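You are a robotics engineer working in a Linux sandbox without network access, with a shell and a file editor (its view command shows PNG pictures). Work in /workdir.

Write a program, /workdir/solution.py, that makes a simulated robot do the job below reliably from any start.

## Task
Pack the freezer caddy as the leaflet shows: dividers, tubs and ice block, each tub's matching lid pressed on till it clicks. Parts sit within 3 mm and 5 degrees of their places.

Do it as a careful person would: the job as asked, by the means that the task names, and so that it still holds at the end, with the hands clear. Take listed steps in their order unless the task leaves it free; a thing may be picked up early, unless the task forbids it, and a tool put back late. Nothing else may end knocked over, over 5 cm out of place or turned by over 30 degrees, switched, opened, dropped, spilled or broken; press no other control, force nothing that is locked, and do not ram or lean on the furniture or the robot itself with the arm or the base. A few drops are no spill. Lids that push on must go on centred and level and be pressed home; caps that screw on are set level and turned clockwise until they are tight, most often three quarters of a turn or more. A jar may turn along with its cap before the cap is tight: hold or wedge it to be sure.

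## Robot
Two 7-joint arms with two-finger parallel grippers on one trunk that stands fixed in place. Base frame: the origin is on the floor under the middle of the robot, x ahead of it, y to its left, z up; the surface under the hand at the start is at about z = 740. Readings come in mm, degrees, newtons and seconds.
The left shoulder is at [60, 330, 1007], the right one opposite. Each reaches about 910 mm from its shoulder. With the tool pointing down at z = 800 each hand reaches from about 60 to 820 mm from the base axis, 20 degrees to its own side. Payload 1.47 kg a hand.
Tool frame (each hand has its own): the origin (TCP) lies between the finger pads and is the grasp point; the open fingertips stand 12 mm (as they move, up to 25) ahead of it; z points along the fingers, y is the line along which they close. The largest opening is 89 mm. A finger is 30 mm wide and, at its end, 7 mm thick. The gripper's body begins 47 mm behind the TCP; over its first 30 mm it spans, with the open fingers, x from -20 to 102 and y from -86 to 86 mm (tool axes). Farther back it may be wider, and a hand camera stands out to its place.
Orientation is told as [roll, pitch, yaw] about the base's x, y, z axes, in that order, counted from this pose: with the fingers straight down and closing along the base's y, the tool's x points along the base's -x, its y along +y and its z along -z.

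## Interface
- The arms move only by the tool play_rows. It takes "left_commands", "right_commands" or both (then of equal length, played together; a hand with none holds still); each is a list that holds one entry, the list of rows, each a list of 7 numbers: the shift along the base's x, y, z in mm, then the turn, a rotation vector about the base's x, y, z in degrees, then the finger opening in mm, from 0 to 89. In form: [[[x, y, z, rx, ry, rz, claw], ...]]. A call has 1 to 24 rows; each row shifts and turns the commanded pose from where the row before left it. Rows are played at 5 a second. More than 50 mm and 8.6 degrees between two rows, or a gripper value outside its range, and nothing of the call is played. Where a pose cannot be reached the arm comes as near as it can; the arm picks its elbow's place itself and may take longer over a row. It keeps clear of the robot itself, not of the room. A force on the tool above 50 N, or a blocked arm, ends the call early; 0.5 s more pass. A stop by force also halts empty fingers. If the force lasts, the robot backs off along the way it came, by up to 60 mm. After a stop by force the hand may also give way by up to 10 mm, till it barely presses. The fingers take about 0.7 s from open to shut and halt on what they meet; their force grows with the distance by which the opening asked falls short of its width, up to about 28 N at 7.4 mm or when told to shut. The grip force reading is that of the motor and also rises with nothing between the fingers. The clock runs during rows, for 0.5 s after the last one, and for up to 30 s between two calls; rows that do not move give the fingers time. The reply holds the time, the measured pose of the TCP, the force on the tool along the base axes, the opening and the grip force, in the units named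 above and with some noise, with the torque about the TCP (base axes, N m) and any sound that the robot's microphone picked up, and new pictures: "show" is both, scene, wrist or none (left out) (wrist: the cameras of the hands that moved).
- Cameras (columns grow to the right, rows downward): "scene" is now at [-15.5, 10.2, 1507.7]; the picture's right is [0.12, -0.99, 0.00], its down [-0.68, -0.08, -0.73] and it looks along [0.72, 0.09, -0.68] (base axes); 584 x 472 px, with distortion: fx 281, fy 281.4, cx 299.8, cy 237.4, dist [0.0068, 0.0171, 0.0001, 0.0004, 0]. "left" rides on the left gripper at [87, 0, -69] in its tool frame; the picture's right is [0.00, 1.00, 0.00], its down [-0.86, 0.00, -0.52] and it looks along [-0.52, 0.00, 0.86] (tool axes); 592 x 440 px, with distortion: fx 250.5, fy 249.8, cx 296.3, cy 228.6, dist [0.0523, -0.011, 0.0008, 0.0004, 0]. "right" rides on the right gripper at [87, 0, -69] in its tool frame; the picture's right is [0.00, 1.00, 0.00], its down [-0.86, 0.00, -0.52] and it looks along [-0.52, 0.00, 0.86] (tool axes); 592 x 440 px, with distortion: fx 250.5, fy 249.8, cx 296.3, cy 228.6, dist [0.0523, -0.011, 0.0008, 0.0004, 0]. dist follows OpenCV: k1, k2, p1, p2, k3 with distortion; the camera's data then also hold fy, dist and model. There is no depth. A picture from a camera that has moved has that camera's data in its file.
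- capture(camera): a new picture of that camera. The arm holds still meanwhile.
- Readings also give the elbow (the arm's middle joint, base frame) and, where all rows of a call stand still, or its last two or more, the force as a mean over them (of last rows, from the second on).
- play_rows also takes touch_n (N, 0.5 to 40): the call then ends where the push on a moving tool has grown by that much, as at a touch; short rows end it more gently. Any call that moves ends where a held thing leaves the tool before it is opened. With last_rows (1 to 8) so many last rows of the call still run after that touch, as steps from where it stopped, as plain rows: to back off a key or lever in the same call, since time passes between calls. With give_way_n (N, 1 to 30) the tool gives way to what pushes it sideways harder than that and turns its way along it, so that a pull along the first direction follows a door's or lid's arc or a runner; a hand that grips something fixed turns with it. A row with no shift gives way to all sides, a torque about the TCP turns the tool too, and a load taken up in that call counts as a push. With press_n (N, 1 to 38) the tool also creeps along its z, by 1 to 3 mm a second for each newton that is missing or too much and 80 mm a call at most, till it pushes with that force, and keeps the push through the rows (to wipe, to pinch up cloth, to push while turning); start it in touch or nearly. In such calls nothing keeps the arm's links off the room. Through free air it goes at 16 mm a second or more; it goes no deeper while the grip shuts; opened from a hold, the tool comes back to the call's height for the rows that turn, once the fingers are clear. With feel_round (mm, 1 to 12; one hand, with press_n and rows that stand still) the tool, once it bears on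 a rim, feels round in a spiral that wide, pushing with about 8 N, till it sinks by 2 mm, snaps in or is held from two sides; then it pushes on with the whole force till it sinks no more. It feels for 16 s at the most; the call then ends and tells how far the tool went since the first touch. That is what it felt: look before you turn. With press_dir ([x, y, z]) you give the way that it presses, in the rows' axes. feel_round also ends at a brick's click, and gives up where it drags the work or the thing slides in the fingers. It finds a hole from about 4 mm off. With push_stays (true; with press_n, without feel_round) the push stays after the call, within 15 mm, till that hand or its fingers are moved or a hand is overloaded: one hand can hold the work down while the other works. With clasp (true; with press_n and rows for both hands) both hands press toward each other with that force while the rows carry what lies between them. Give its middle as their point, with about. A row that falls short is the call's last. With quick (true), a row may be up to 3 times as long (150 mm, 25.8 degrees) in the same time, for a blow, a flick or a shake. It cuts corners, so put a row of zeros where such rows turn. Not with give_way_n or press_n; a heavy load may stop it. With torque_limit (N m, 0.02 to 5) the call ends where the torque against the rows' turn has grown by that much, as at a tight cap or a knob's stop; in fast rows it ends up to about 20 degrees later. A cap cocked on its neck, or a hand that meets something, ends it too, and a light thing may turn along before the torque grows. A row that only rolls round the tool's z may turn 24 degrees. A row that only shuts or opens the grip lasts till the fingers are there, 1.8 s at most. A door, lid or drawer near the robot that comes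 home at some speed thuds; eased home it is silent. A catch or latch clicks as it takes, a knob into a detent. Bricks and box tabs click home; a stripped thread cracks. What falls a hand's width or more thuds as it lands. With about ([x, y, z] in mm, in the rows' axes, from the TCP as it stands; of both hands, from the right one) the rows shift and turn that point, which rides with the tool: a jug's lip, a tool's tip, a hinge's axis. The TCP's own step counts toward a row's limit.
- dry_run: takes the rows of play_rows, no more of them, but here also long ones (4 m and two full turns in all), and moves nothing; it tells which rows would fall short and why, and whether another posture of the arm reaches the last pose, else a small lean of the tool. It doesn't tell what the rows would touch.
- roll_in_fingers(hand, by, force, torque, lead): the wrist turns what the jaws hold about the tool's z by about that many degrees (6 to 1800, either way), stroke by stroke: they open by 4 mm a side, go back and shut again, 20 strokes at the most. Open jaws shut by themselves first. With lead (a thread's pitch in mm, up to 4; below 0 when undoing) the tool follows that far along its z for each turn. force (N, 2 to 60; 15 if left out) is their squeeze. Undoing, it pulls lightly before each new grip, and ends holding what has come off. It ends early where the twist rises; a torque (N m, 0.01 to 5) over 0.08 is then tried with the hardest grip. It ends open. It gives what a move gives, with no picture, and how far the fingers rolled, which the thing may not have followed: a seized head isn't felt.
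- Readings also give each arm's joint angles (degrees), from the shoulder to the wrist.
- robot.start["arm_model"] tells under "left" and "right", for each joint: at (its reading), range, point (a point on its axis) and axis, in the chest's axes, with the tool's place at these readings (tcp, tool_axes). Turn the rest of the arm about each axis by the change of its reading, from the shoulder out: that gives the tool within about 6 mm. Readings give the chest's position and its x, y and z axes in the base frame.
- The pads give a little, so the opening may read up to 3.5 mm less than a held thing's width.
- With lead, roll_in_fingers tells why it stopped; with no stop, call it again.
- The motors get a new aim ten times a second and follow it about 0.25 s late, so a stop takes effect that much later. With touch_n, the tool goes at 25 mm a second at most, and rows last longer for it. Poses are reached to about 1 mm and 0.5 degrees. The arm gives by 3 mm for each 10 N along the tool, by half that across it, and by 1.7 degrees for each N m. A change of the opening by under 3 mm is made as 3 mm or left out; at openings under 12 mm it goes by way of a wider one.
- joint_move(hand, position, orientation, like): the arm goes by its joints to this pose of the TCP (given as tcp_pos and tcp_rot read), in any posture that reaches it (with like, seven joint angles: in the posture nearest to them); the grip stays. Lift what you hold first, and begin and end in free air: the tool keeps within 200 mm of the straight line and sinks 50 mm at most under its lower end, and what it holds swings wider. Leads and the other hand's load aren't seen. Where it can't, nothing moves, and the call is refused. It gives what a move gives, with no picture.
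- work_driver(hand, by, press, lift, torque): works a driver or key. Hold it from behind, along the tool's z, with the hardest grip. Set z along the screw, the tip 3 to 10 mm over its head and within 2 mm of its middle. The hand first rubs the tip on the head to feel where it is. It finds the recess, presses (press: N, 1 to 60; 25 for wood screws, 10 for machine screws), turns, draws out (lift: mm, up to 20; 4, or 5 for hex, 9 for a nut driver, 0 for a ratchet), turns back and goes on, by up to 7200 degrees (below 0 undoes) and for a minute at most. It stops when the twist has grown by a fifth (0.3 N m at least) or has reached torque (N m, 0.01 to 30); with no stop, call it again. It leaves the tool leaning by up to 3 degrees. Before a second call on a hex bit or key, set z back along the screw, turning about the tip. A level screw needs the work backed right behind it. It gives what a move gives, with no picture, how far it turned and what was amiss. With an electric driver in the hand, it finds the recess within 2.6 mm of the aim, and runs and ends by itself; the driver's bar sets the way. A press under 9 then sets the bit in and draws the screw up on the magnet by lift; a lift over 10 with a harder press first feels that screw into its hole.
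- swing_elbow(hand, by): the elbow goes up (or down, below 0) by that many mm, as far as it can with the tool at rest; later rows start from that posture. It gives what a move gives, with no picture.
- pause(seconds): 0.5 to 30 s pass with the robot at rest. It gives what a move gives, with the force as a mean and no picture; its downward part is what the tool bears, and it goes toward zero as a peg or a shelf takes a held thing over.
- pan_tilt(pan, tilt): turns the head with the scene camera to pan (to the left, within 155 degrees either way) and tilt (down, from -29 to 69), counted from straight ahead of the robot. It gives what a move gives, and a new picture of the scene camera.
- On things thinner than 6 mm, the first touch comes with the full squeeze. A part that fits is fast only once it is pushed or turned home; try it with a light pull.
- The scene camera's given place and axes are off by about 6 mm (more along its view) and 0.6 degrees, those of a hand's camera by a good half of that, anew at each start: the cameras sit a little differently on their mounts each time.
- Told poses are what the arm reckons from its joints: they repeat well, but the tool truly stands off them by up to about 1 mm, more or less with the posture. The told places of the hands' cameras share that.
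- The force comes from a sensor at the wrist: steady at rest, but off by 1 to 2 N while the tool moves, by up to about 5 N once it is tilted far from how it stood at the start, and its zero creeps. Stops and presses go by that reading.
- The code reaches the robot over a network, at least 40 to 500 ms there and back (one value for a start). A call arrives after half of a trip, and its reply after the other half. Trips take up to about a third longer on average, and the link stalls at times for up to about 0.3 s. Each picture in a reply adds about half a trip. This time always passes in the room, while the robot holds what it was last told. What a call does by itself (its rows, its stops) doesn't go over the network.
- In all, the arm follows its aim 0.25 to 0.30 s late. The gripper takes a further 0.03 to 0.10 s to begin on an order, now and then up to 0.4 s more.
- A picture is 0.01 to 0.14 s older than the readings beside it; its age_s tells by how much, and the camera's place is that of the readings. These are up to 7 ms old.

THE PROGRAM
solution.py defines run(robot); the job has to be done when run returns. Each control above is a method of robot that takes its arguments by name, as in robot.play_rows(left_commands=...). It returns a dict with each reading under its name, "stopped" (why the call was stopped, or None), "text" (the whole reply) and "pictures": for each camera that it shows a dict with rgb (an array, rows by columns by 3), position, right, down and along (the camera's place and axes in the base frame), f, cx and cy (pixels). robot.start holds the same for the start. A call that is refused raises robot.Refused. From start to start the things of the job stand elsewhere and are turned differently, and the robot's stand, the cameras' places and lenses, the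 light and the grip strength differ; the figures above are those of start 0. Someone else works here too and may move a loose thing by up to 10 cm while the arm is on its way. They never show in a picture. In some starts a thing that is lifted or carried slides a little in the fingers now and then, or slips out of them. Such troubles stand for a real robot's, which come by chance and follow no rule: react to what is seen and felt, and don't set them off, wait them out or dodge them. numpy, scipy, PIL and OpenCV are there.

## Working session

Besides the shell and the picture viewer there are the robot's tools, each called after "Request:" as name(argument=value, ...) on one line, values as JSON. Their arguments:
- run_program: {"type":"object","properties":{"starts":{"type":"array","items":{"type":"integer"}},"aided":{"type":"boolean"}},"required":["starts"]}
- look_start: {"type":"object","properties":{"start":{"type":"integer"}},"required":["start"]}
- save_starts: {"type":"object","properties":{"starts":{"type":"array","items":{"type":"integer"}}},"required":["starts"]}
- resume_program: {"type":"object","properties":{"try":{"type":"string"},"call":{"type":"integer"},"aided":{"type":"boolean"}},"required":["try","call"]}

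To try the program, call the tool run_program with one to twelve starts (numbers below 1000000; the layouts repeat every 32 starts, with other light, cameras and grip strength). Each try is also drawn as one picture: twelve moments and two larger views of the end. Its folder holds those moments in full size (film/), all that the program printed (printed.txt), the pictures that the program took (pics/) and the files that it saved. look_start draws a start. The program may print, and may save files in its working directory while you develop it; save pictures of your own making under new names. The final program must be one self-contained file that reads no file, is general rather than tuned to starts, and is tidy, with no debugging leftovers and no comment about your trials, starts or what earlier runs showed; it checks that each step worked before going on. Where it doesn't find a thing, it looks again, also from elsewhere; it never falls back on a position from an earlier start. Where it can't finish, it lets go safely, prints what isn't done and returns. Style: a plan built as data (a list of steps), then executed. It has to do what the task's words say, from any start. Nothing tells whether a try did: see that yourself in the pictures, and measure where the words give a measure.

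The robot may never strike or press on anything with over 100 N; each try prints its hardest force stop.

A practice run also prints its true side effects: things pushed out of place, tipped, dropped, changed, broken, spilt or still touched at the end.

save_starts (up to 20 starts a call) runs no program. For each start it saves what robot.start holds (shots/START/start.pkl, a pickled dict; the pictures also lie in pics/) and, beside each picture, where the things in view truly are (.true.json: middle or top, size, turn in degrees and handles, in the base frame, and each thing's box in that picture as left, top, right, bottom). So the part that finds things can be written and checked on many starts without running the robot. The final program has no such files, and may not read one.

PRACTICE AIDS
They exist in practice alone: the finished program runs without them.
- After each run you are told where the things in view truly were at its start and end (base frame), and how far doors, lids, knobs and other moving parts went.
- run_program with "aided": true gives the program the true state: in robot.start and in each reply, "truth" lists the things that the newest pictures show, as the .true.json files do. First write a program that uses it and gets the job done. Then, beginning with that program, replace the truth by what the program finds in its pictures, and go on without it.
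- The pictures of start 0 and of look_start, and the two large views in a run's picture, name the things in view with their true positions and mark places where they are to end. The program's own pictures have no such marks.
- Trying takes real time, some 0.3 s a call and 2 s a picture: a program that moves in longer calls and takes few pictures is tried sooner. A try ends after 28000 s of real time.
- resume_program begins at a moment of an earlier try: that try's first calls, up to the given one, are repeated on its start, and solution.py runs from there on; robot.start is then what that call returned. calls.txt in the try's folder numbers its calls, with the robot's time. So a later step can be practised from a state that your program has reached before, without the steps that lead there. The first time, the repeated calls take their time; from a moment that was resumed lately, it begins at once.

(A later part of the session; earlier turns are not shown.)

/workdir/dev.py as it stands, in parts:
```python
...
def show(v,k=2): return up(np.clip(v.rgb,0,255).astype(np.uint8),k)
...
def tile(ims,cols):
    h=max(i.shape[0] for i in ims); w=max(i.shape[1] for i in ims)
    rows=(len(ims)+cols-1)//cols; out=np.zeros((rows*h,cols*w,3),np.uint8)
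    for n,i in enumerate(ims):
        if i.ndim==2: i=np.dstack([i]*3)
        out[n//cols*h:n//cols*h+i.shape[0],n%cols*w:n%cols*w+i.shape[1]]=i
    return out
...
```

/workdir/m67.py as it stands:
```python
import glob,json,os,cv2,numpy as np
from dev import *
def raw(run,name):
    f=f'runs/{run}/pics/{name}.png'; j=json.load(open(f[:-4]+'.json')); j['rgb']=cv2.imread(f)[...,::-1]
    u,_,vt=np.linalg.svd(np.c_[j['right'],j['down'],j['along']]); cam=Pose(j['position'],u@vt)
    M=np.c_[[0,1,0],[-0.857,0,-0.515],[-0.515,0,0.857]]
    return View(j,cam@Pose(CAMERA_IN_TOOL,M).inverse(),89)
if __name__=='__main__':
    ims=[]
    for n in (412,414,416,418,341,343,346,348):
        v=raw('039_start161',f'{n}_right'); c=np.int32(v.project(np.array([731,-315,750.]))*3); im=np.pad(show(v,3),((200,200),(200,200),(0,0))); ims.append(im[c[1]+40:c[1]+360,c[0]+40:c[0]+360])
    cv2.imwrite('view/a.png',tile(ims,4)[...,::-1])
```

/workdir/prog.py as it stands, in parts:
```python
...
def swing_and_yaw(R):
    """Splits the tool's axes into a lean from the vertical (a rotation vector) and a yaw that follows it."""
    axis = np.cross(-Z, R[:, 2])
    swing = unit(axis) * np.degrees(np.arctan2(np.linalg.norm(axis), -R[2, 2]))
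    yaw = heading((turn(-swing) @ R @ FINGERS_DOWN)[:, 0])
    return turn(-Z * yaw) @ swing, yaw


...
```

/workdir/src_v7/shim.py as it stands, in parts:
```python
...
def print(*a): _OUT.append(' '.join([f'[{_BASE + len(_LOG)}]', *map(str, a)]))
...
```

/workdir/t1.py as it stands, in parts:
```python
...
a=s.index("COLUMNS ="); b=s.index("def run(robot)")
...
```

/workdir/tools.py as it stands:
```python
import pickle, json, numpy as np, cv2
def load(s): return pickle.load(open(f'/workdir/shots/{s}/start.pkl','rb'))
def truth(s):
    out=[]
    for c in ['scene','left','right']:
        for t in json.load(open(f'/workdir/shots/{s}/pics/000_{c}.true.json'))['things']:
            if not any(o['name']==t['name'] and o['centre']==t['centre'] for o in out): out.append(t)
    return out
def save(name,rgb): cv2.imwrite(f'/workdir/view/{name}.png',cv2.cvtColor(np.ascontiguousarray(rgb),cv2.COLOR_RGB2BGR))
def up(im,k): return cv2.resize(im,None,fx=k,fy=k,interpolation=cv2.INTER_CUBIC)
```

```bash
cd /workdir && cat src/d_arm.py src/c_ways.py; sed -n 140,175p src/c_things.py
```

```text
# ---------------------------------------------------------------- arms

OPEN = 89.0
WRIST = 247.0                   # behind the TCP
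WRIST_ASIDE = 76.0              # from the tool's axis
UPPER_ARM, FOREARM = 297.7, 351.2
FOREARM_KINK = 12.75            # between the forearm's axis and the line from the elbow to the wrist
LONGEST_STRETCH = 641.0         # from the shoulder to the wrist, with the elbow a little bent
SHOULDER_ROLL, WRIST_ROLL = 2, 4
HOME = np.array([370.0, 380.0, 1000.0])         # of the left hand
HOME_POSTURE = [5.0, -34.0, -10.0, 141.0, -6.0, 72.0, -48.0]


def swing_and_yaw(R):
    """Splits the tool's axes into a lean from the vertical (a rotation vector) and a yaw that follows it."""
    axis = np.cross(-Z, R[:, 2])
    swing = unit(axis) * np.degrees(np.arctan2(np.linalg.norm(axis), -R[2, 2]))
    yaw = heading((turn(-swing) @ R @ FINGERS_DOWN)[:, 0])
    return turn(-Z * yaw) @ swing, yaw


class Arm:
    """One arm with its gripper and camera. Keeps track of the commanded pose."""

    def __init__(self, body, side):
        self.body, self.side = body, side
        self.sign = 1 if side == "left" else -1
        model = body.reading["arm_model"][side]
        self.shoulder = np.array(model["point"][0]) + body.reading["chest position"]
        self.aim, self.claw = self.pose, OPEN
        self.mount, self.white, self.calibrated = np.zeros(6), np.ones(3), False

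    def read(self, name):
        return self.body.reading[f"{self.side}_{name}"]

    @property
    def pose(self):
        R = Rotation.from_euler("xyz", self.read("tcp_rot"), degrees=True).as_matrix()
        return Pose(self.read("tcp_pos"), R @ FINGERS_DOWN)

    @property
    def gap(self):
        return self.read("finger_gap")

    @property
    def force(self):
        return np.array(self.read("ft_force"))

    def stretch(self, pose):
        """The least distance from the shoulder at which the wrist can lie for this tool pose."""
        x, y, z = pose.local(self.shoulder)
        return float(np.hypot(np.hypot(x, y) - WRIST_ASIDE, z + WRIST))

    def forearm(self, pose):
        """The direction of the forearm in the tool's frame, with the elbow up."""
        direction = -pose.local(self.shoulder)
        for _ in range(2):
            line = pose.world([*-WRIST_ASIDE * unit(direction[:2]), -WRIST]) - self.shoulder
            length, level = np.sqrt(line @ line), unit(line * (1, 1, 0))
            at_wrist = np.arccos(min((length ** 2 + FOREARM ** 2 - UPPER_ARM ** 2) / (2 * length * FOREARM), 1))
            slope = np.arcsin(line[2] / length) - at_wrist - np.radians(FOREARM_KINK)
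            direction = (np.cos(slope) * level + np.sin(slope) * Z) @ pose.R
        return direction

    def twist(self, pose):
        """How far the last joint is from the middle of its range, counted like a yaw."""
        return heading(self.forearm(pose))

    def strain(self, pose):
        """Near 0 for an easy pose, and 1 at a limit.

        The limits are the reach, the last joint's range, a straight wrist and the other hand in its home pose.
        """
        forearm = self.forearm(pose)
        twist, apart = abs(heading(forearm)), flat_distance(pose.world(-Z * 120), HOME * (1, -self.sign, 1))
        excess = ((self.stretch(pose) - LONGEST_STRETCH + 25) / 25, (twist - 90) / 50, (30 - lean(forearm)) / 18,
                  (300 - apart) / 70)
        return twist / 900 + sum(max(0.0, part) ** 3 for part in excess)

    def within_reach(self, pose):
        """The pose, drawn toward the shoulder as far as need be."""
        inward = unit((self.shoulder - pose.p) * (1, 1, 0))
        return pose.shifted(1.1 * max(0.0, self.stretch(pose) - LONGEST_STRETCH) * inward)

    def path(self, start, twist, goal, step, pivot):
        """Poses from start to goal, with pivot (tool frame) on a straight line and the wrist not wound up."""
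        (swing0, yaw0), (swing1, yaw1) = swing_and_yaw(start.R), swing_and_yaw(goal.R)
        a, b = start.world(pivot), goal.world(pivot)
        spin = wrap(yaw1 - yaw0)
        ahead = twist + spin - wrap(heading(goal.p - self.shoulder) - heading(start.p - self.shoulder))
        spin += 360 * round((self.twist(goal) - ahead) / 360) if abs(ahead) > 150 else 0
        angle = np.hypot(spin, np.linalg.norm(swing1 - swing0))
        length = np.linalg.norm(b - a) + np.radians(angle) * np.linalg.norm(pivot)
        count = int(np.ceil(max(length / step, angle / 8.0, 1e-6)))
        weights = np.r_[0.4, np.ones(count), 0.4] if step > 10 and count > 1 else np.ones(count)
        poses = []
        for t in np.cumsum(weights) / weights.sum():
            R = turn(Z * (yaw0 + t * spin)) @ turn(swing0 + t * (swing1 - swing0)) @ FINGERS_DOWN
            pose = Pose(a + t * (b - a) - R @ pivot, R)
            poses.append(self.within_reach(pose) if abs(spin) > 20 else pose)
        return poses

    def play(self, poses, **options):
        """Plays rows through the poses. Gives the reason for a stop, or None."""
        for first in range(0, len(poses), 24):
            part = poses[first:first + 24]
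            rows = [[*(b.p - a.p).tolist(), *turn_vector(b.R @ a.R.T).tolist(), float(self.claw)]
                    for a, b in zip([self.aim] + part, part)]
            reply = self.body.call("play_rows", **{f"{self.side}_commands": [rows]}, **options)
            self.aim = self.pose if reply["stopped"] else part[-1]
            if reply["stopped"]:
                return reply["stopped"]
        return None

    def move(self, *goals, step=45.0, pivot=np.zeros(3), touch=None):
        """Goes through the goals. With touch, tells whether it stopped on something; else it has to arrive."""
        poses, start = [], self.aim
        twist = self.sign * self.read("joint angles")[6]
        for goal in goals:
            poses += self.path(start, twist, goal, step, pivot)
            start, twist = goal, self.twist(goal)
        stopped = self.play(poses + [start], **({"touch_n": touch} if touch else {}))
        if stopped:
            if touch and "force" in stopped:
                return True
            raise Trouble(f"the {self.side} arm was {stopped}")
        here = self.pose
        shift, angle = here.p - start.p, turn_vector(here.R @ start.R.T)
        if np.linalg.norm(shift) > 6 or np.linalg.norm(angle) > 2.5:
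            self.aim = here
            raise FellShort(f"the {self.side} arm fell short by {np.linalg.norm(shift):.0f} mm "
                            f"and {np.linalg.norm(angle):.0f} degrees")
        if not touch:
            self.aim = Pose(start.p + 0.4 * shift, turn(0.4 * angle) @ start.R)
        if not touch and step > 20 and len(poses) > 5:
            self.raise_elbow()
        return False

    def raise_elbow(self):
        """The elbow creeps sideways as the arm works, toward the wall or the head. This swings it back up."""
        across = unit(np.cross(Z, self.pose.world(-WRIST * Z) - self.shoulder))
        if abs((self.read("elbow") - self.shoulder) @ across) > 90:
            before = self.read("elbow"), self.pose.p #DBG
            self.body.call("swing_elbow", hand=self.side, by=150)
            print("   elbow", self.side, before[0], self.read("elbow"), self.pose.p - before[1], self.body.reading["stopped"]) #DBG

    def turned_over(self, joint):
        """Whether that joint has swung round, so that it and its neighbours near the ends of their ranges."""
        return abs(self.read("joint angles")[joint]) > 100

    def way_up(self, held=NOTHING):
        """Poses that lead straight up, and on till the hand is clear of whatever may have fallen."""
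        return lifted(self.aim, held), self.within_reach(lifted(self.aim, held, HIGH))

    def go_home(self):
        """Goes up and out of the other arm's way, and turns back the shoulder and the wrist."""
        home = Pose(HOME * (1, self.sign, 1), tool_axes(135 * self.sign))
        with suppress(FellShort):
            if np.linalg.norm(self.pose.p - home.p) > 10:
                self.move(*self.way_up(), *[] if self.turned_over(WRIST_ROLL) else [home])
        if np.linalg.norm(self.pose.p - home.p) > 10 or self.turned_over(SHOULDER_ROLL) or self.turned_over(WRIST_ROLL):
            before = self.read("joint angles") #DBG
            self.body.call("joint_move", hand=self.side, position=home.p.tolist(), orientation=[0, 0, 135 * self.sign],
                           like=HOME_POSTURE)
            self.aim = home
            print("   unwound", self.side, before, self.read("joint angles"), self.pose.p) #DBG

    def press(self, force, sink):
        """Pushes down till something clicks, the force is reached or the tool has sunk so far; then eases off.

        The arm's joints give under the push, so each step steers the tool back over the spot.
        """
        start, rest = self.pose, self.force[2]
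        for _ in range(20):
            here = self.pose
            if self.body.clicked or self.force[2] - rest > force or start.p[2] - here.p[2] > sink:
                break
            goal = Pose(self.aim.p + (start.p - here.p) * (1, 1, 0) - 2.5 * Z, start.R @ here.R.T @ self.aim.R)
            if self.play([goal]):
                break
        print("   pressed", _, self.pose.p - start.p, self.force) #DBG
        self.move(Pose([*start.p[:2], self.pose.p[2]], start.R), step=5)

    def set_claw(self, opening):
        self.claw = opening
        self.play([self.aim] * 2)

    @property
    def holding(self):
        return self.gap > self.claw + 2

    def shut_on(self, width, less, more):
        """Grips something of that width, or so much less or more, or else opens again."""
        opening = self.claw
        self.set_claw(max(0.0, width - less - 9))
        gap = self.gap
        if not self.holding or not -less <= gap - width <= more:
            self.set_claw(opening)
            raise Trouble(f"the {self.side} fingers shut to {gap:.0f} mm instead of {width:.0f} mm")

    def look(self):
        picture = self.body.call("capture", camera=self.side)["pictures"][self.side]
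        return View(picture, self.pose, self.gap, self.mount, self.white)

    def calibrate(self):
        """Finds the camera's mount and colour cast from views of the bare table before the robot."""
        stations = [(0, 0, 160, 45, 0), (0, 0, 100, 135, 0), (0, 0, 160, 225, 0), (0, 0, 100, 305, 0),
                    (0, 0, 100, 225, 0), (0, 0, 130, 180, 25), (0, 170, 160, 135, 0), (0, 0, 160, 135, 0),
                    (0, -150, 160, 135, 0), (-30, 0, 130, 110, -22), (0, -30, 100, 45, 0)]
        for x, y in ((390, 200), (340, 110)):
            views = []
            for dx, dy, height, yaw, tilt in stations:
                self.move(Pose((x + dx, self.sign * (y + dy), TABLE + height), tool_axes(self.sign * yaw, tilt)))
                views.append(self.look())
            mount = find_mount(views)
            if mount is not None:
                pixels = np.concatenate([view.rgb[view.free > 0][::20] for view in views])
                grey = pixels[(np.ptp(pixels, axis=1) < 0.3 * pixels.max(1)) & (pixels.max(1) > 80)]
                self.mount, self.white = mount, np.median(grey / grey.mean(1, keepdims=True), 0)
                self.calibrated = True
                return
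        raise Trouble(f"the {self.side} camera could not be calibrated")


class Body:
    """The robot, with its newest readings and what it has heard."""

    def __init__(self, robot):
        self.robot, self.reading = robot, dict(robot.start)
        self.clicked = False
        self.left, self.right = Arm(self, "left"), Arm(self, "right")

    def call(self, control, **arguments):
        try:
            reply = getattr(self.robot, control)(**arguments)
        except self.robot.Refused as refusal:
            raise Trouble(f"{control} was refused: {refusal}")
        self.reading.update(reply)
        self.clicked |= any(line.startswith("heard") and ("snap" in line or "click" in line)
                            for line in reply["text"].splitlines())
        return reply

    def other(self, arm):
        return self.right if arm is self.left else self.left


# ---------------------------------------------------------------- parts that may lie any way up

def coloured_body(kind):
    """Points whose hull shows the part's colour from every side."""
    if kind in TUBS.values():
        return np.r_[circle(21.5, 1.5), circle(25.8, 44.5)]
    if kind is ICE:
        rounding = 7 * unit(corners((-1, 0, 1), (-1, 0, 1), (-1, 0, 1)))
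        return (corners((-21, 21), (-21, 21), (7, 49))[:, None] + rounding).reshape(-1, 3)
    return kind.hull() * (1 if kind.period else (0.98, 0.98, 1))


def evidence(view, kind, known):
    """1 where a pixel has the part's colour, -0.5 where not, and 0 where a known thing may account for it."""
    mask = view.tinted(kind.colour) if kind in TUBS.values() else view.coloured(kind.colour)
    alike = [thing.hull() for thing in known if thing.kind.colour in (kind.colour, "any")]
    return np.float32((1.5 * mask * (1 - view.wood) - 0.5) * view.without(alike))


def sightings(views, kind, known, middle, reach):
    """The points at which the views best agree on a patch of the part's colour that no known thing accounts for."""
    grid, maps = Grid(middle, reach, 4.0), [np.maximum(evidence(view, kind, known), 0) for view in views]
    heights, scores = np.arange(TABLE + 4, TABLE + 115, 10), []
    for z in heights:
        layers, seen = zip(*[grid.lay(view, image, z) for view, image in zip(views, maps)])
        layer = np.sum(layers, 0) / np.maximum(np.sum(seen, 0), 2.5, dtype=np.float32)
        scores.append(cv2.GaussianBlur(layer, (0, 0), 3.5) - cv2.GaussianBlur(layer, (0, 0), 20))
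    best, level, points = np.max(scores, 0), np.argmax(scores, 0), []
    while len(points) < 3 and best.max() > 0.06:
        row, column = np.unravel_index(best.argmax(), best.shape)
        points.append(grid.point(column, row, heights[level[row, column]]))
        print("   sighting", kind.name, points[-1], "%.2f" % best.max()) #DBG
        cv2.circle(best, (int(column), int(row)), 18, -1.0, -1)
    return points


def covered(views, maps, points):
    """The sum and the mean of the evidence that the hull of the points covers in the views."""
    total, area = 0.0, 1.0
    for view, image in zip(views, maps):
        pixels = np.clip(view.project(points), -300, 900)
        low, high = np.maximum(pixels.min(0).astype(int) - 1, 0), np.maximum(pixels.max(0).astype(int) + 3, 0)
        part = image[low[1]:high[1], low[0]:high[0]]
        if part.size:
            inside = np.zeros(part.shape, np.uint8)
            cv2.fillConvexPoly(inside, cv2.convexHull(np.int32((pixels - low) * 16)), 255, cv2.LINE_AA, 4)
            total += float((part * inside).sum())
            area += float(inside[part != 0].sum())
    return total / 255, total / area


def fit_silhouette(views, kind, point, known):
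    """The pose near the point in which the part best covers a patch of its colour, if the two are alike.

    A divider among others is partly hidden, so it also has to keep out of the table and the things around.
    """
    maps, body = [evidence(view, kind, known) for view in views], coloured_body(kind)
    middle = body.mean(0)
    scale = np.r_[4, 4, 4, 8, [8 * min(1, 70 / kind.size[0])] * 2]

    plate = corners(np.linspace(-0.48, 0.48, 29), (0,), np.linspace(-0.45, 0.45, 9)) * kind.size
    near = [thing for thing in known if thing.distance(point) < kind.size[0] / 2 + 30]

    def overlap(points):
        depths = [TABLE + 2 - points[:, 2]] + [1.5 - thing.distance(points) for thing in near]
        return np.clip(np.max(depths, 0), 0, 3).mean()

    def loss(pose):
        clash = 3000 * overlap(pose.world(plate)) if kind in DIVIDERS else 0
        return clash - covered(views, maps, pose.world(body - middle))[0]

    def refined(pose, size, tries):
        options = {"initial_simplex": size * np.eye(7, 6, -1), "maxfev": tries, "xatol": 0.02, "fatol": 1}
        x = minimize(lambda x: loss(pose.nudged(x * scale)), np.zeros(6), method="Nelder-Mead", options=options).x
        return pose.nudged(x * scale)

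    starts = [Pose(point, turn(Z * yaw) @ turn(Y * pitch) @ turn(X * roll))
              for yaw in range(0, 360, 15) for pitch in (-20, 0, 20) for roll in range(0, 181, 30)]
    first, second = sorted([refined(pose, 2, 150) for pose in sorted(starts, key=loss)[:60:6]], key=loss)[:2]
    pose = min([refined(refined(pose, 1.5, 300), 0.4, 250)
                for pose in (first, first @ Pose(R=turn(X * 180)), second)], key=loss)
    total, mean = covered(views, maps, pose.world(body - middle))
    with_margin = covered(views, maps, pose.world(body - middle + 12 * unit(body - middle)))[0]
    print("   silhouette %.2f %.2f" % (mean, with_margin / max(total, 1)), pose.p, "%.0f" % lean(pose.R[:, 2])) #DBG
    alike = mean > 0.3 and with_margin < (1.3 if kind in DIVIDERS else 0.9) * total
    return pose @ Pose(-middle) if alike and TABLE - 5 < pose.p[2] < HIGH else None


def right_way_round(views, kind, pose):
    """Of the poses with the same silhouette, the one in which the part's mark shows where it should.

    The marks are the ice block's cap, the shadow within a lid's skirt and a divider's notches.
    """
    turns, channel = [0 * X, 180 * X], kind.colour
    if kind is ICE:
        turns, facing = turns + [90 * X, -90 * X, 90 * Y, -90 * Y], Z
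        mark, beside = circle(3, 58), circle(18, 56)
    elif kind in LIDS.values():
        channel, facing = "white", -Z
        mark, beside = circle(25.5), circle(18.5)
    else:
        xs, zs = ((-70, 0, 70), (22, 27, 32)) if kind is LONG else ((0,), (4, 9, 14))
        facing, mark = None, corners(np.add.outer(xs, np.arange(-5, 6)).ravel(), (0,), zs)
        beside = mark * (1, 1, -1) + 36 * Z

    def contrast(pose):
        seen = [view for view in views if facing is None or unit(pose.local(view.camera.p) - mark[0]) @ facing > 0.3]
        steps = [np.subtract(*[sample(view.channel(channel), view.project(pose.world(points))).mean()
                               for points in (beside, mark)]) for view in seen]
        return (np.median(steps) if steps else 7.0) + pose.R[2, 2] * (4 if kind in DIVIDERS else 1)

    middle = Pose(coloured_body(kind).mean(0))
    poses = [pose @ middle @ Pose(R=turn(vector)) @ middle.inverse() for vector in turns]
    print("   marks", np.array([contrast(p) for p in poses])) #DBG
    return max(poses, key=contrast)


def sharpened(views, kind, pose, known):
    """The silhouette's pose, refined by the part's edges.

    Round parts are also tried upright, since a pale tub shows little more than the top of its food.
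    A divider's narrow faces are dark, so it looks thinner than it is.
    """
    shape = [box_edges((kind.size[0], 1.2, 36), 0.1, kind.colour, 3, 3)] if kind in DIVIDERS else kind.shape
    guesses, freedom, least = [pose], (3, 3, 3, 6, 4, 4 * bool(kind.period)), 0.4
    if kind in TUBS.values():
        guesses += [Pose(pose.world(Z * 28) - Z * height) for height in (28, 40)]
        freedom, least = (4, 4, 6, 10, 10, 0), 0.7
    if kind in LIDS.values():
        guesses.append(Pose(pose.world(Z * 6) - Z * 6))
    alike = [thing.hull() for thing in known if kind in DIVIDERS and thing.kind in DIVIDERS]
    fits = [fit_outline(views, shape, guess, freedom, (2 * freedom[2], 4, 2, 1.5), alike) for guess in guesses]
    fit = max(fits, key=lambda fit: fit.count * (fit.support > least))
    print("   outline", fit.change, "%.2f" % fit.support, fit.count, fit.witnesses) #DBG
    return fit.pose if fit.support > least and fit.witnesses > 2 else pose


def find_stray(views, kind, point, known):
    """The part that lies near the point in whatever way, or None."""
    nearer = sightings(views, kind, known, point, 80)
    pose = nearer and fit_silhouette(views, kind, nearer[0], known)
    if not pose:
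        return None
    pose = sharpened(views, kind, pose, known)
    if kind not in TUBS.values():
        pose = right_way_round(views, kind, pose)
    if lean(pose.R[:, 2]) < (3.5 if kind in LIDS.values() else 8) and pose.p[2] < FLOOR + 5:
        fit = refit(views, Thing(kind, upright([*pose.p[:2], TABLE + 2], pose.yaw)), 4, rise=3)
        print("   level", fit.pose.p, "%.2f" % fit.support, fit.count) #DBG
        if fit.support > 0.7 and fit.pose.p[2] < FLOOR + 1.5:
            pose = upright([*fit.pose.p[:2], TABLE if fit.pose.p[2] < TABLE + 2 else FLOOR], fit.pose.yaw)
    return Thing(kind, pose)
    return refit(views, Thing(CADDY, best_match(grid, layers.mean(0).filled(0), CADDY)[0]), 4)


def find_parts(views):
    """The parts that two views or more agree on, by their colour, size and height; each with how well it fits."""
    found = []
    for kind in PARTS:
        filled = [cv2.morphologyEx(view.coloured(kind.colour) * (1 - view.wood), cv2.MORPH_CLOSE, np.ones((5, 5)))
                  for view in views]
        grid, layers = laid_out(views, filled, FLOOR + np.array(kind.levels))
        masks = [layer.filled(0) > 0.4 for layer in (layers.min(0), *layers)]
        for guess, size in [blob for mask in masks for blob in blobs(grid, mask, FLOOR)]:
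            known = any(thing.kind is kind and thing.distance(guess.p) < 4 for _, thing in found)
            if np.all(np.abs(size - kind.size[:2]) < 14) and not known:
                fit = refit(views, Thing(kind, guess), 4)
                if fit.support > 0.7 and fit.witnesses > 1 and abs(fit.pose.p[2] - FLOOR) < 8:
                    found.append((fit.support, Thing(kind, upright([*fit.pose.p[:2], FLOOR], fit.pose.yaw))))
    return found


def find_trays(views):
    """The two dark trays, whose rims are in the fingers' way."""
    shades = [np.percentile(view.channel("white"), 75) - view.channel("white") for view in views]
    grid, layers = laid_out(views, shades, [FLOOR + 5], reach=740)
    dark, outline = np.clip(np.ma.median(layers, 0).filled(0), 0, 120), Kind("outline", (284, 264), 10)
    trays = []
    for _ in range(2):
        pose, contrast = best_match(grid, dark, outline)
        print("   tray", pose.p, pose.yaw, "%.0f" % contrast) #DBG
        trays += [Thing(TRAY, pose)] * (contrast > 20)
        dark *= outline.distance((grid.xy - pose.p[:2]) @ pose.R[:2, :2]) > 10
    return trays
```

```bash
cd /workdir && cat src/e_pinches.py src/g_plan.py; sed -n 1,100p src/c_things.py
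```

```text
# ---------------------------------------------------------------- grips for parts that have fallen

MEETING_POINT = np.array([440.0, 0.0, 1000.0])
COLLISION = 3.4                 # the room_cost of fingers that pass within 1.5 mm of something
TOO_HARD = 35.0                 # the cost from which a grip is not worth trying


@dataclass
class Pinch:
    """A grip from any side."""
    hold: Pose                  # the tool's pose in the thing's frame
    width: float
    depth: float                # of the fingertips beyond the line along which they close
    cost: float
    stands_it_up: bool          # whether the thing can be set upright on the table from this grip


def pinch_lines(kind):
    """Lines along which the fingers can close on a part: the middle, direction and length of each."""
    if kind in DIVIDERS:
        xs = np.linspace(-145, 145, 13) if kind is LONG else np.linspace(-78, 78, 9)
        return [((x, 0, z), across, width) for x in xs for z, across, width in ((18, Z, 36), (9, Y, 4), (27, Y, 4))]
    if kind is CADDY:
        return [(middle, Y, 4) for middle in corners((-105, -35, 35, 105), (-72, 72), (30,))]
    if kind is ICE:
        return [((*shift * np.cross(Z, across)[:2], z), across, 56)
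                for z in (18, 46) for across in (X, Y) for shift in (-18, 0, 18)]
    levels = ((6, 60),) if kind in LIDS.values() else ((16, 50), (46, 54))
    return [((0, 0, z), across, width) for z, width in levels for across in circle(1)[:12]]


@lru_cache(maxsize=None)
def pinches(kind):
    options = []
    for middle, across, width in pinch_lines(kind):
        for angle, side, depth in itertools.product(range(0, 360, 15), (1, -1), (1.2, 4.5, 10)):
            ahead = turn(across * angle) @ (Y if across[2] else Z)
            slant = abs(ahead[0]) * (kind in DIVIDERS)
            if slant < 0.6:
                axes = np.c_[np.cross(side * across, ahead), side * across, ahead]
                hold = Pose(middle + ahead * (depth - 15 * slant - fingertip(width)), axes)
                overhang = max(0.0, abs(middle[0]) + 12 - kind.size[0] / 2) * (kind in DIVIDERS)
                cost = (10 - depth) / 6 + 2 * slant + np.hypot(*middle[:2]) / 100 + overhang * (1 + 20 * slant) / 6
                options.append(Pinch(hold, width, depth, cost,
                                     lean(-ahead) < 35 and hold.world(gripper_points(width))[:, 2].min() > 0.5))
    return options


@lru_cache(maxsize=None)
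def gripper_cloud(width):
    """Points all through the open gripper and its camera, in the tool frame."""
    hulls = gripper_hulls(opening_for(width)) + [corners((20, 104), (-48, 48), (-47, -90))]
    return np.concatenate([np.linspace(a, b, 6) for hull in hulls for a, b in itertools.combinations(hull, 2)])


@dataclass
class Handover:
    """The second hand's grip, and the thing's pose in the air as that hand takes it."""
    pinch: Pinch
    pose: Pose
    cost: float


def plan_handover(giver, first, taker, kind):
    """The easiest way to pass a part from the first grip to one that stands it up, or None."""
    taken, seconds, options = cKDTree(first.hold.world(gripper_cloud(first.width))), [], []
    for second in pinches(kind):
        if second.stands_it_up and first.hold.R[:, 2] @ second.hold.R[:, 2] < 0.7:
            room = taken.query(second.hold.world(gripper_cloud(second.width)), distance_upper_bound=15)[0].min()
            if room > 5:
                seconds.append((second.cost + (max(0.0, 15 - room) / 6) ** 2, second))
    for cost, second in sorted(seconds, key=lambda entry: entry[0])[:40]:
        apart = second.hold.R[:, 2] - first.hold.R[:, 2]
        facing = Rotation.align_vectors([Y * giver.sign], [unit(apart)])[0].as_matrix()
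        for angle in range(0, 360, 15):
            pose = Pose(MEETING_POINT, turn(Y * angle) @ facing) @ Pose(-(first.hold.p + second.hold.p) / 2)
            tools = (giver, pose @ first.hold), (taker, pose @ second.hold)
            strain = sum(3 * arm.strain(tool) + (lean(-tool.R[:, 2]) / 60) ** 2 for arm, tool in tools)
            dangle = max(0.0, HIGH + 20 - pose.world(kind.hull())[:, 2].min()) / 15
            options.append(Handover(second, pose, cost + strain + dangle ** 2))
    return min(options, key=lambda option: option.cost, default=None)


@dataclass
class Rescue:
    """A way to pick up a thing however it lies."""
    thing: Thing
    pose: Pose                  # the thing's, once it has settled between the pads
    arm: Arm
    pinch: Pinch
    cost: float
    blockers: list              # what has to be moved out of the fingers' way first
    cramped: bool               # whether something that cannot be moved is in their way
    handover: Handover = None


def rescue_options(arms, thing, fixed, movable, failed):
    """All pinches from above. failed lists the tool poses at which the fingers have met something or missed."""
    floor = np.clip(thing.hull()[:, 2].min() - 1, TABLE, FLOOR)
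    for pinch in pinches(thing.kind):
        for roll in (0, -6, 6) if pinch.width < 10 else (0,):
            pose = thing.pose @ Pose(R=turn(X * roll))
            tool, points = pose @ pinch.hold, gripper_points(pinch.width)
            if lean(-tool.R[:, 2]) < 62:
                crowding = room_cost(tool, points, fixed)
                rooms = [room_cost(tool, points, [other]) for other in movable]
                cost = (pinch.cost + (lean(-tool.R[:, 2]) / 25) ** 2 + (roll / 4) ** 2 + 2 * (not pinch.stands_it_up)
                        + crowding + 8 * (crowding > COLLISION) + sum(min(room, COLLISION) for room in rooms)
                        + 2 * max(0.0, floor - tool.world(points)[:, 2].min())
                        + 5 * sum(np.linalg.norm(other.p - tool.p) < 15 and abs(other.R[:, 1] @ tool.R[:, 1]) > 0.94
                                  for other in failed))
                blockers = [other for other, room in zip(movable, rooms) if room > COLLISION]
                for arm in arms:
                    yield Rescue(thing, pose, arm, pinch, cost + reach_cost(arm, tool), blockers, crowding > COLLISION)


def plan_rescue(arms, thing, fixed, movable, failed):
    """The easiest way to pick up a thing, with a handover if the first grip cannot stand it up."""
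    plans = []
    for plan in sorted(rescue_options(arms, thing, fixed, movable, failed), key=lambda plan: plan.cost):
        if len(plans) == 8 or plan.cost > min([TOO_HARD] + [other.cost for other in plans]):
            break
        if not plan.pinch.stands_it_up:
            plan.handover = plan_handover(plan.arm, plan.pinch, plan.arm.body.other(plan.arm), thing.kind)
            plan.cost += plan.handover.cost / 2 if plan.handover else np.inf
        if plan.cost < TOO_HARD:
            plans.append(plan)
    if not plans:
        raise Trouble(f"the {thing.kind.name} cannot be gripped as it lies")
    print("   rescue costs", np.array([plan.cost for plan in plans])) #DBG
    return min(plans, key=lambda plan: plan.cost)


def way_out(points, shifts, margins):
    """Of the shifts, the one that best keeps the points clear of each thing by the margin given for it."""
    def crowding(shift):
        return sum(max(0.0, margin - thing.distance(points + shift).min()) ** 2 / margin
                   for thing, margin in margins.items())

    return min(shifts, key=lambda shift: crowding(shift) + np.linalg.norm(shift) / 10)


def free_spot(load, obstacles):
    """A pose on the bare table before the robot in which the load can be put down."""
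    frames = []
    for x, y, yaw in itertools.product((360, 420), range(-240, 301, 60), range(0, 360, 15)):
        R = turn(Z * yaw) @ load.lay
        hull = load.kind.hull() @ R.T
        pose = Pose(np.array([x, y, TABLE]) - [*hull.mean(0)[:2], hull[:, 2].min()], R)
        middle = np.r_[pose.world(load.kind.hull()).mean(0)[:2], TABLE + 5]
        spine = middle + np.outer(np.linspace(-0.5, 0.5, 9), R[:, 0] * (1, 1, 0)) * load.kind.size[0]
        room = min(thing.distance(spine).min() for thing in obstacles)
        frames.append((pose, (max(0.0, 80 - room) / 25) ** 2 + abs(y) / 400))
    return best_frame(load.arm, load.width, load.grasp, Pose(), frames, obstacles)[1]


# ---------------------------------------------------------------- the plan

COLUMNS = (-106.0, -35.0, 35.0, 106.0)          # the leaflet shows each part in the middle of its cell
BACK_ROW = (36.0, ("tomato", "tomato", "tomato", "broth"))
FRONT_ROW = (-36.0, ("spinach", "spinach", "broth"))
ICE_CELL = (106.0, -36.0)


def row(skill, kinds, y, foods):
    """One step for each of a row's cells, from left to right."""
    return [Step(skill, kinds[food], x, y) for x, food in zip(COLUMNS, foods)]


LAST_LOOK = [*row("check", CLOSED, *BACK_ROW), *row("check", CLOSED, *FRONT_ROW), Step("check", ICE, *ICE_CELL)]

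PLAN = [
    Step("slot", LONG, 0, 0),
    Step("slot", SHORT, -70, 0, 90),
    Step("slot", SHORT, 0, 0, 90),
    Step("slot", SHORT, 70, 0, 90),
    *row("stand", TUBS, *BACK_ROW),
    *row("cap", LIDS, *BACK_ROW),
    *row("stand", TUBS, *FRONT_ROW),
    *row("cap", LIDS, *FRONT_ROW),
    Step("stand", ICE, *ICE_CELL),
    *sorted(LAST_LOOK, key=lambda step: -step.x),
]


def run(robot):
    packer = Packer(robot, PLAN)
    try:
        for step in PLAN:
            if step in packer.done: continue #DBG
            packer.do(step)
    except Trouble as trouble:
        print(f"Stopped: {trouble}")
    for _ in range(2):
        with suppress(Trouble):
            packer.let_go()
    left = [f"{step.skill} {step}" for step in PLAN if step not in packer.done]
    print("Not done: " + "; ".join(left) if left else "The caddy is packed.")


# ---------------------------------------------------------------- things

@dataclass(eq=False)
class Kind:
    """A sort of thing. Its origin is the middle of its foot, and its length lies along x."""
    name: str
    size: tuple
    corner: float = 0.0         # the radius of its corners, seen from above
    period: float = 180.0       # the turn after which it looks the same; 0 if it is round
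    wall: float = 0.0           # the thickness of its wall, if it is open above
    colour: str = "white"
    levels: tuple = ()          # heights at which its colour fills its outline
    shape: tuple = ()
    shape_in_cell: tuple = ()   # what is left of its shape where a cell shades its sides, if that differs
    weight: float = 0.4

    def distance(self, points):
        """How far points in its frame lie outside it, seen from above."""
        q = np.abs(points[..., :2]) - np.array(self.size[:2]) / 2 + self.corner
        outside = np.linalg.norm(np.maximum(q, 0), axis=-1) + np.minimum(q.max(-1), 0) - self.corner
        return np.maximum(outside, -outside - self.wall) if self.wall else outside

    def hull(self):
        length, width, height = self.size
        if self.period:
            return corners((-length / 2, length / 2), (-width / 2, width / 2), (0, height))
        return np.r_[circle(length / 2), circle(length / 2, height)]


@dataclass(eq=False)
class Thing:
    kind: Kind
    pose: Pose

    def hull(self):
        return self.pose.world(self.kind.hull())

    def distance(self, points):
        """How far points lie outside it."""
        local, half = self.pose.local(points), self.kind.size[2] / 2
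        return np.maximum(self.kind.distance(local), np.abs(local[..., 2] - half) - half)

    @property
    def middle(self):
        return self.pose.world(Z * self.kind.size[2] / 2)

    @property
    def standing(self):
        """Whether it stands upright on the table or on a floor, as it did at first."""
        return lean(self.pose.R[:, 2]) < 0.1 and self.pose.p[2] < FLOOR + 0.1


def divider(name, length, notches=()):
    """A plate on edge. Its ends and the dark notches in its top edge tell where it lies lengthwise."""
    ends = [(-length / 2, -1), (length / 2, 1)] + [(x - 3.5 * side, side) for x in notches for side in (-1, 1)]
    marks = [((x, y, 36), Y, side * X, 0 * Z) for x, side in ends for y in (-0.9, -0.3, 0.3, 0.9)]
    return Kind(name, (length, 4, 36), colour="teal", levels=(13, 23, 33),
                shape=(box_edges((length, 4, 36), 0.3, "teal", 4, 5, top_only=True),
                       Edges(*np.array(marks).transpose(1, 0, 2), 0, "teal")))


def rim_edges():
    """Both edges of the caddy's rim, which is brighter than what lies beside it."""
    outer, inner = (box_edges((288 - less, 148 - less, 36), 0, "white", 4, 5, top_only=True) for less in (0, 8))
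    outer.top = inner.top = np.zeros(3)
    inner.side = -inner.side
    return outer, inner


def food_edges(colour):
    """The food in a tub shows its colour where it is seen through the tub's mouth."""
    (r0, z0), (r1, z1) = (25.8, 44.5), (26.4, 56.0)
    return ring_edges(r0, [(z0, 0)], colour, (r1, z1)), ring_edges(r1, [(z1, 0)], colour, (r0, z0))


def lid_edges(colour, foot):
    """The edge of a lid's chamfered top, and that of its skirt at the height foot."""
    return (ring_edges(29.4, [(foot + 11, 1), (foot - 0.4, -1)], colour),)


LID_SEAT = 48.0                 # of a closed lid's lower edge over its tub's foot
FOODS = {"tomato": "red", "broth": "yellow", "spinach": "green"}
TUBS = {food: Kind(f"{food} tub", (54, 54, 56), 27, 0, colour=colour, levels=(44.5,), weight=1.1,
                   shape=food_edges(colour)) for food, colour in FOODS.items()}
LIDS = {food: Kind(f"{colour} lid", (60, 60, 12), 30, 0, colour=colour, levels=(12,),
                   shape=lid_edges(colour, 0)) for food, colour in FOODS.items()}
LONG, SHORT = DIVIDERS = divider("long divider", 279, (-70, 0, 70)), divider("short divider", 139)
CLOSED = {food: Kind(f"closed {food} tub", (60, 60, 60), 30, 0, colour=colour, levels=(60,),
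                     shape=lid_edges(colour, LID_SEAT)) for food, colour in FOODS.items()}
ICE_TOP = box_edges((56, 56, 56), 7, "blue", 3, 9, top_only=True)
ICE = Kind("ice block", (56, 56, 65), 7, 90, colour="blue", levels=(54,), weight=1.9,
           shape=(ICE_TOP, box_edges((56, 56, 56), 7, "blue", 6, 9)),
           shape_in_cell=(ICE_TOP, ring_edges(8, [(65, 0)], "white", count=24)))
CADDY = Kind("caddy", (288, 148, 36), wall=4, shape=rim_edges())
TRAY = Kind("tray", (296, 276, 11), 14, wall=12)        # with 4 mm to spare on either side of its rim
PARTS = [LONG, SHORT, ICE, *TUBS.values(), *LIDS.values()]
```

```bash
cd /workdir && cat > m70.py <<'E'
from m67 import *
run='041_start183'
ims=[show(raw(run,n),1) for n in ('087_left','091_left','098_left')]
for n in ('091_left','098_left'):
    v=raw(run,n); print(n,v.tool.p,swing_and_yaw(v.tool.R))
for f in sorted(glob.glob(f'runs/{run}/film/*'))[-5:]: print(f)
ims=[cv2.resize(i,(592,440)) for i in ims]
fs=sorted(glob.glob(f'runs/{run}/film/*.png'))
ims+= [cv2.resize(cv2.imread(f)[...,::-1],(592,440)) for f in fs[8:11]]
cv2.imwrite('view/a.png',tile(ims,3)[...,::-1])
E
cat dev.py | head -30; python3 m70.py; ls runs/041_start190/pics | grep png | sed -n 180,240p | tr '\n' ' '
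```

```text
import pickle, glob, json, os, numpy as np, cv2
import prog as P
from prog import *
from tools import save, up
np.set_printoptions(precision=2, suppress=True, linewidth=200)
def log(run): return pickle.load(open(f'/workdir/runs/{run}/log.pkl','rb'))
def views(run, mounts=True, only=None):
    """call number (shim's) -> View"""
    L=log(run); files=sorted([f for f in glob.glob(f'/workdir/runs/{run}/pics/*.png') if not os.path.basename(f).startswith('000')], key=lambda f:int(os.path.basename(f).split('_')[0]))
    caps=[]; acc={}
    for i,(n,k,e) in enumerate(L):
        acc={**acc,**e}
        if e['pictures']: caps.append((i+1,k,acc))
        acc={a:b for a,b in acc.items() if a!='view'}
    last={}
    for i,k,e in caps:
        if 'view' in e: last[e['view'][0]]=e['view'][1:]
    out={}; files=files[len(files)-len(caps):]
    for (i,k,e),f in zip(caps,files):
        if only is not None and i not in only: continue
        side=k['camera']; assert side in f
        pic=dict(e['pictures'][side]); pic['rgb']=cv2.imread(f)[...,::-1]
        R=Rotation.from_euler("xyz", e[side+"_tcp_rot"], degrees=True).as_matrix()
        v=View(pic,Pose(e[side+'_tcp_pos'],R@FINGERS_DOWN),e[side+'_finger_gap'],*last[side])
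        v.n=i; v.side=side; v.truth=e.get('truth'); v.file=f
        out[i]=v
    return out
def show(v,k=2): return up(np.clip(v.rgb,0,255).astype(np.uint8),k)
def dots(im,px,k,col=(255,0,255),r=1):
    for p in np.reshape(px,(-1,2)): cv2.circle(im,tuple(np.int32(np.round(((p+0.5)*k-0.5)*16))),r*16,col,-1,cv2.LINE_AA,4)
091_left [788.2  118.77 788.48] (array([-8.33, 29.91,  0.  ]), 87.98908837273471)
098_left [416.16 -49.05 913.86] (array([ 0.21, 29.72,  0.  ]), -176.63348064407865)
runs/041_start183/film/07_142s.png
runs/041_start183/film/08_173s.png
runs/041_start183/film/09_193s.png
runs/041_start183/film/10_230s.png
runs/041_start183/film/11_248s.png
1345_left.png 1349_right.png 1351_right.png 1353_right.png 1355_right.png 1358_right.png 1360_right.png 1362_right.png 1364_right.png 1369_right.png 1371_right.png 1373_right.png 1375_right.png 1379_right.png 1381_right.png 1383_right.png 1385_right.png 1389_left.png 1391_left.png 1393_left.png 1395_left.png 1398_right.png 1400_right.png 1402_right.png 1404_right.png 1407_right.png 1409_right.png 1411_right.png 1413_right.png 1417_right.png 1419_right.png 1421_right.png 1424_right.png 1430_left.png 1433_left.png 1435_left.png 1437_left.png 143_left.png 1442_left.png 1444_left.png 1446_left.png 1448_left.png 1451_right.png 1453_right.png 1455_right.png 1457_right.png 145_left.png 1460_right.png 1462_right.png 1464_right.png 1466_right.png 1470_right.png 1472_right.png 1474_right.png 1476_right.png 1480_right.png 1482_right.png 1484_right.png 1486_right.png 1490_left.png 1492_left.png 
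```

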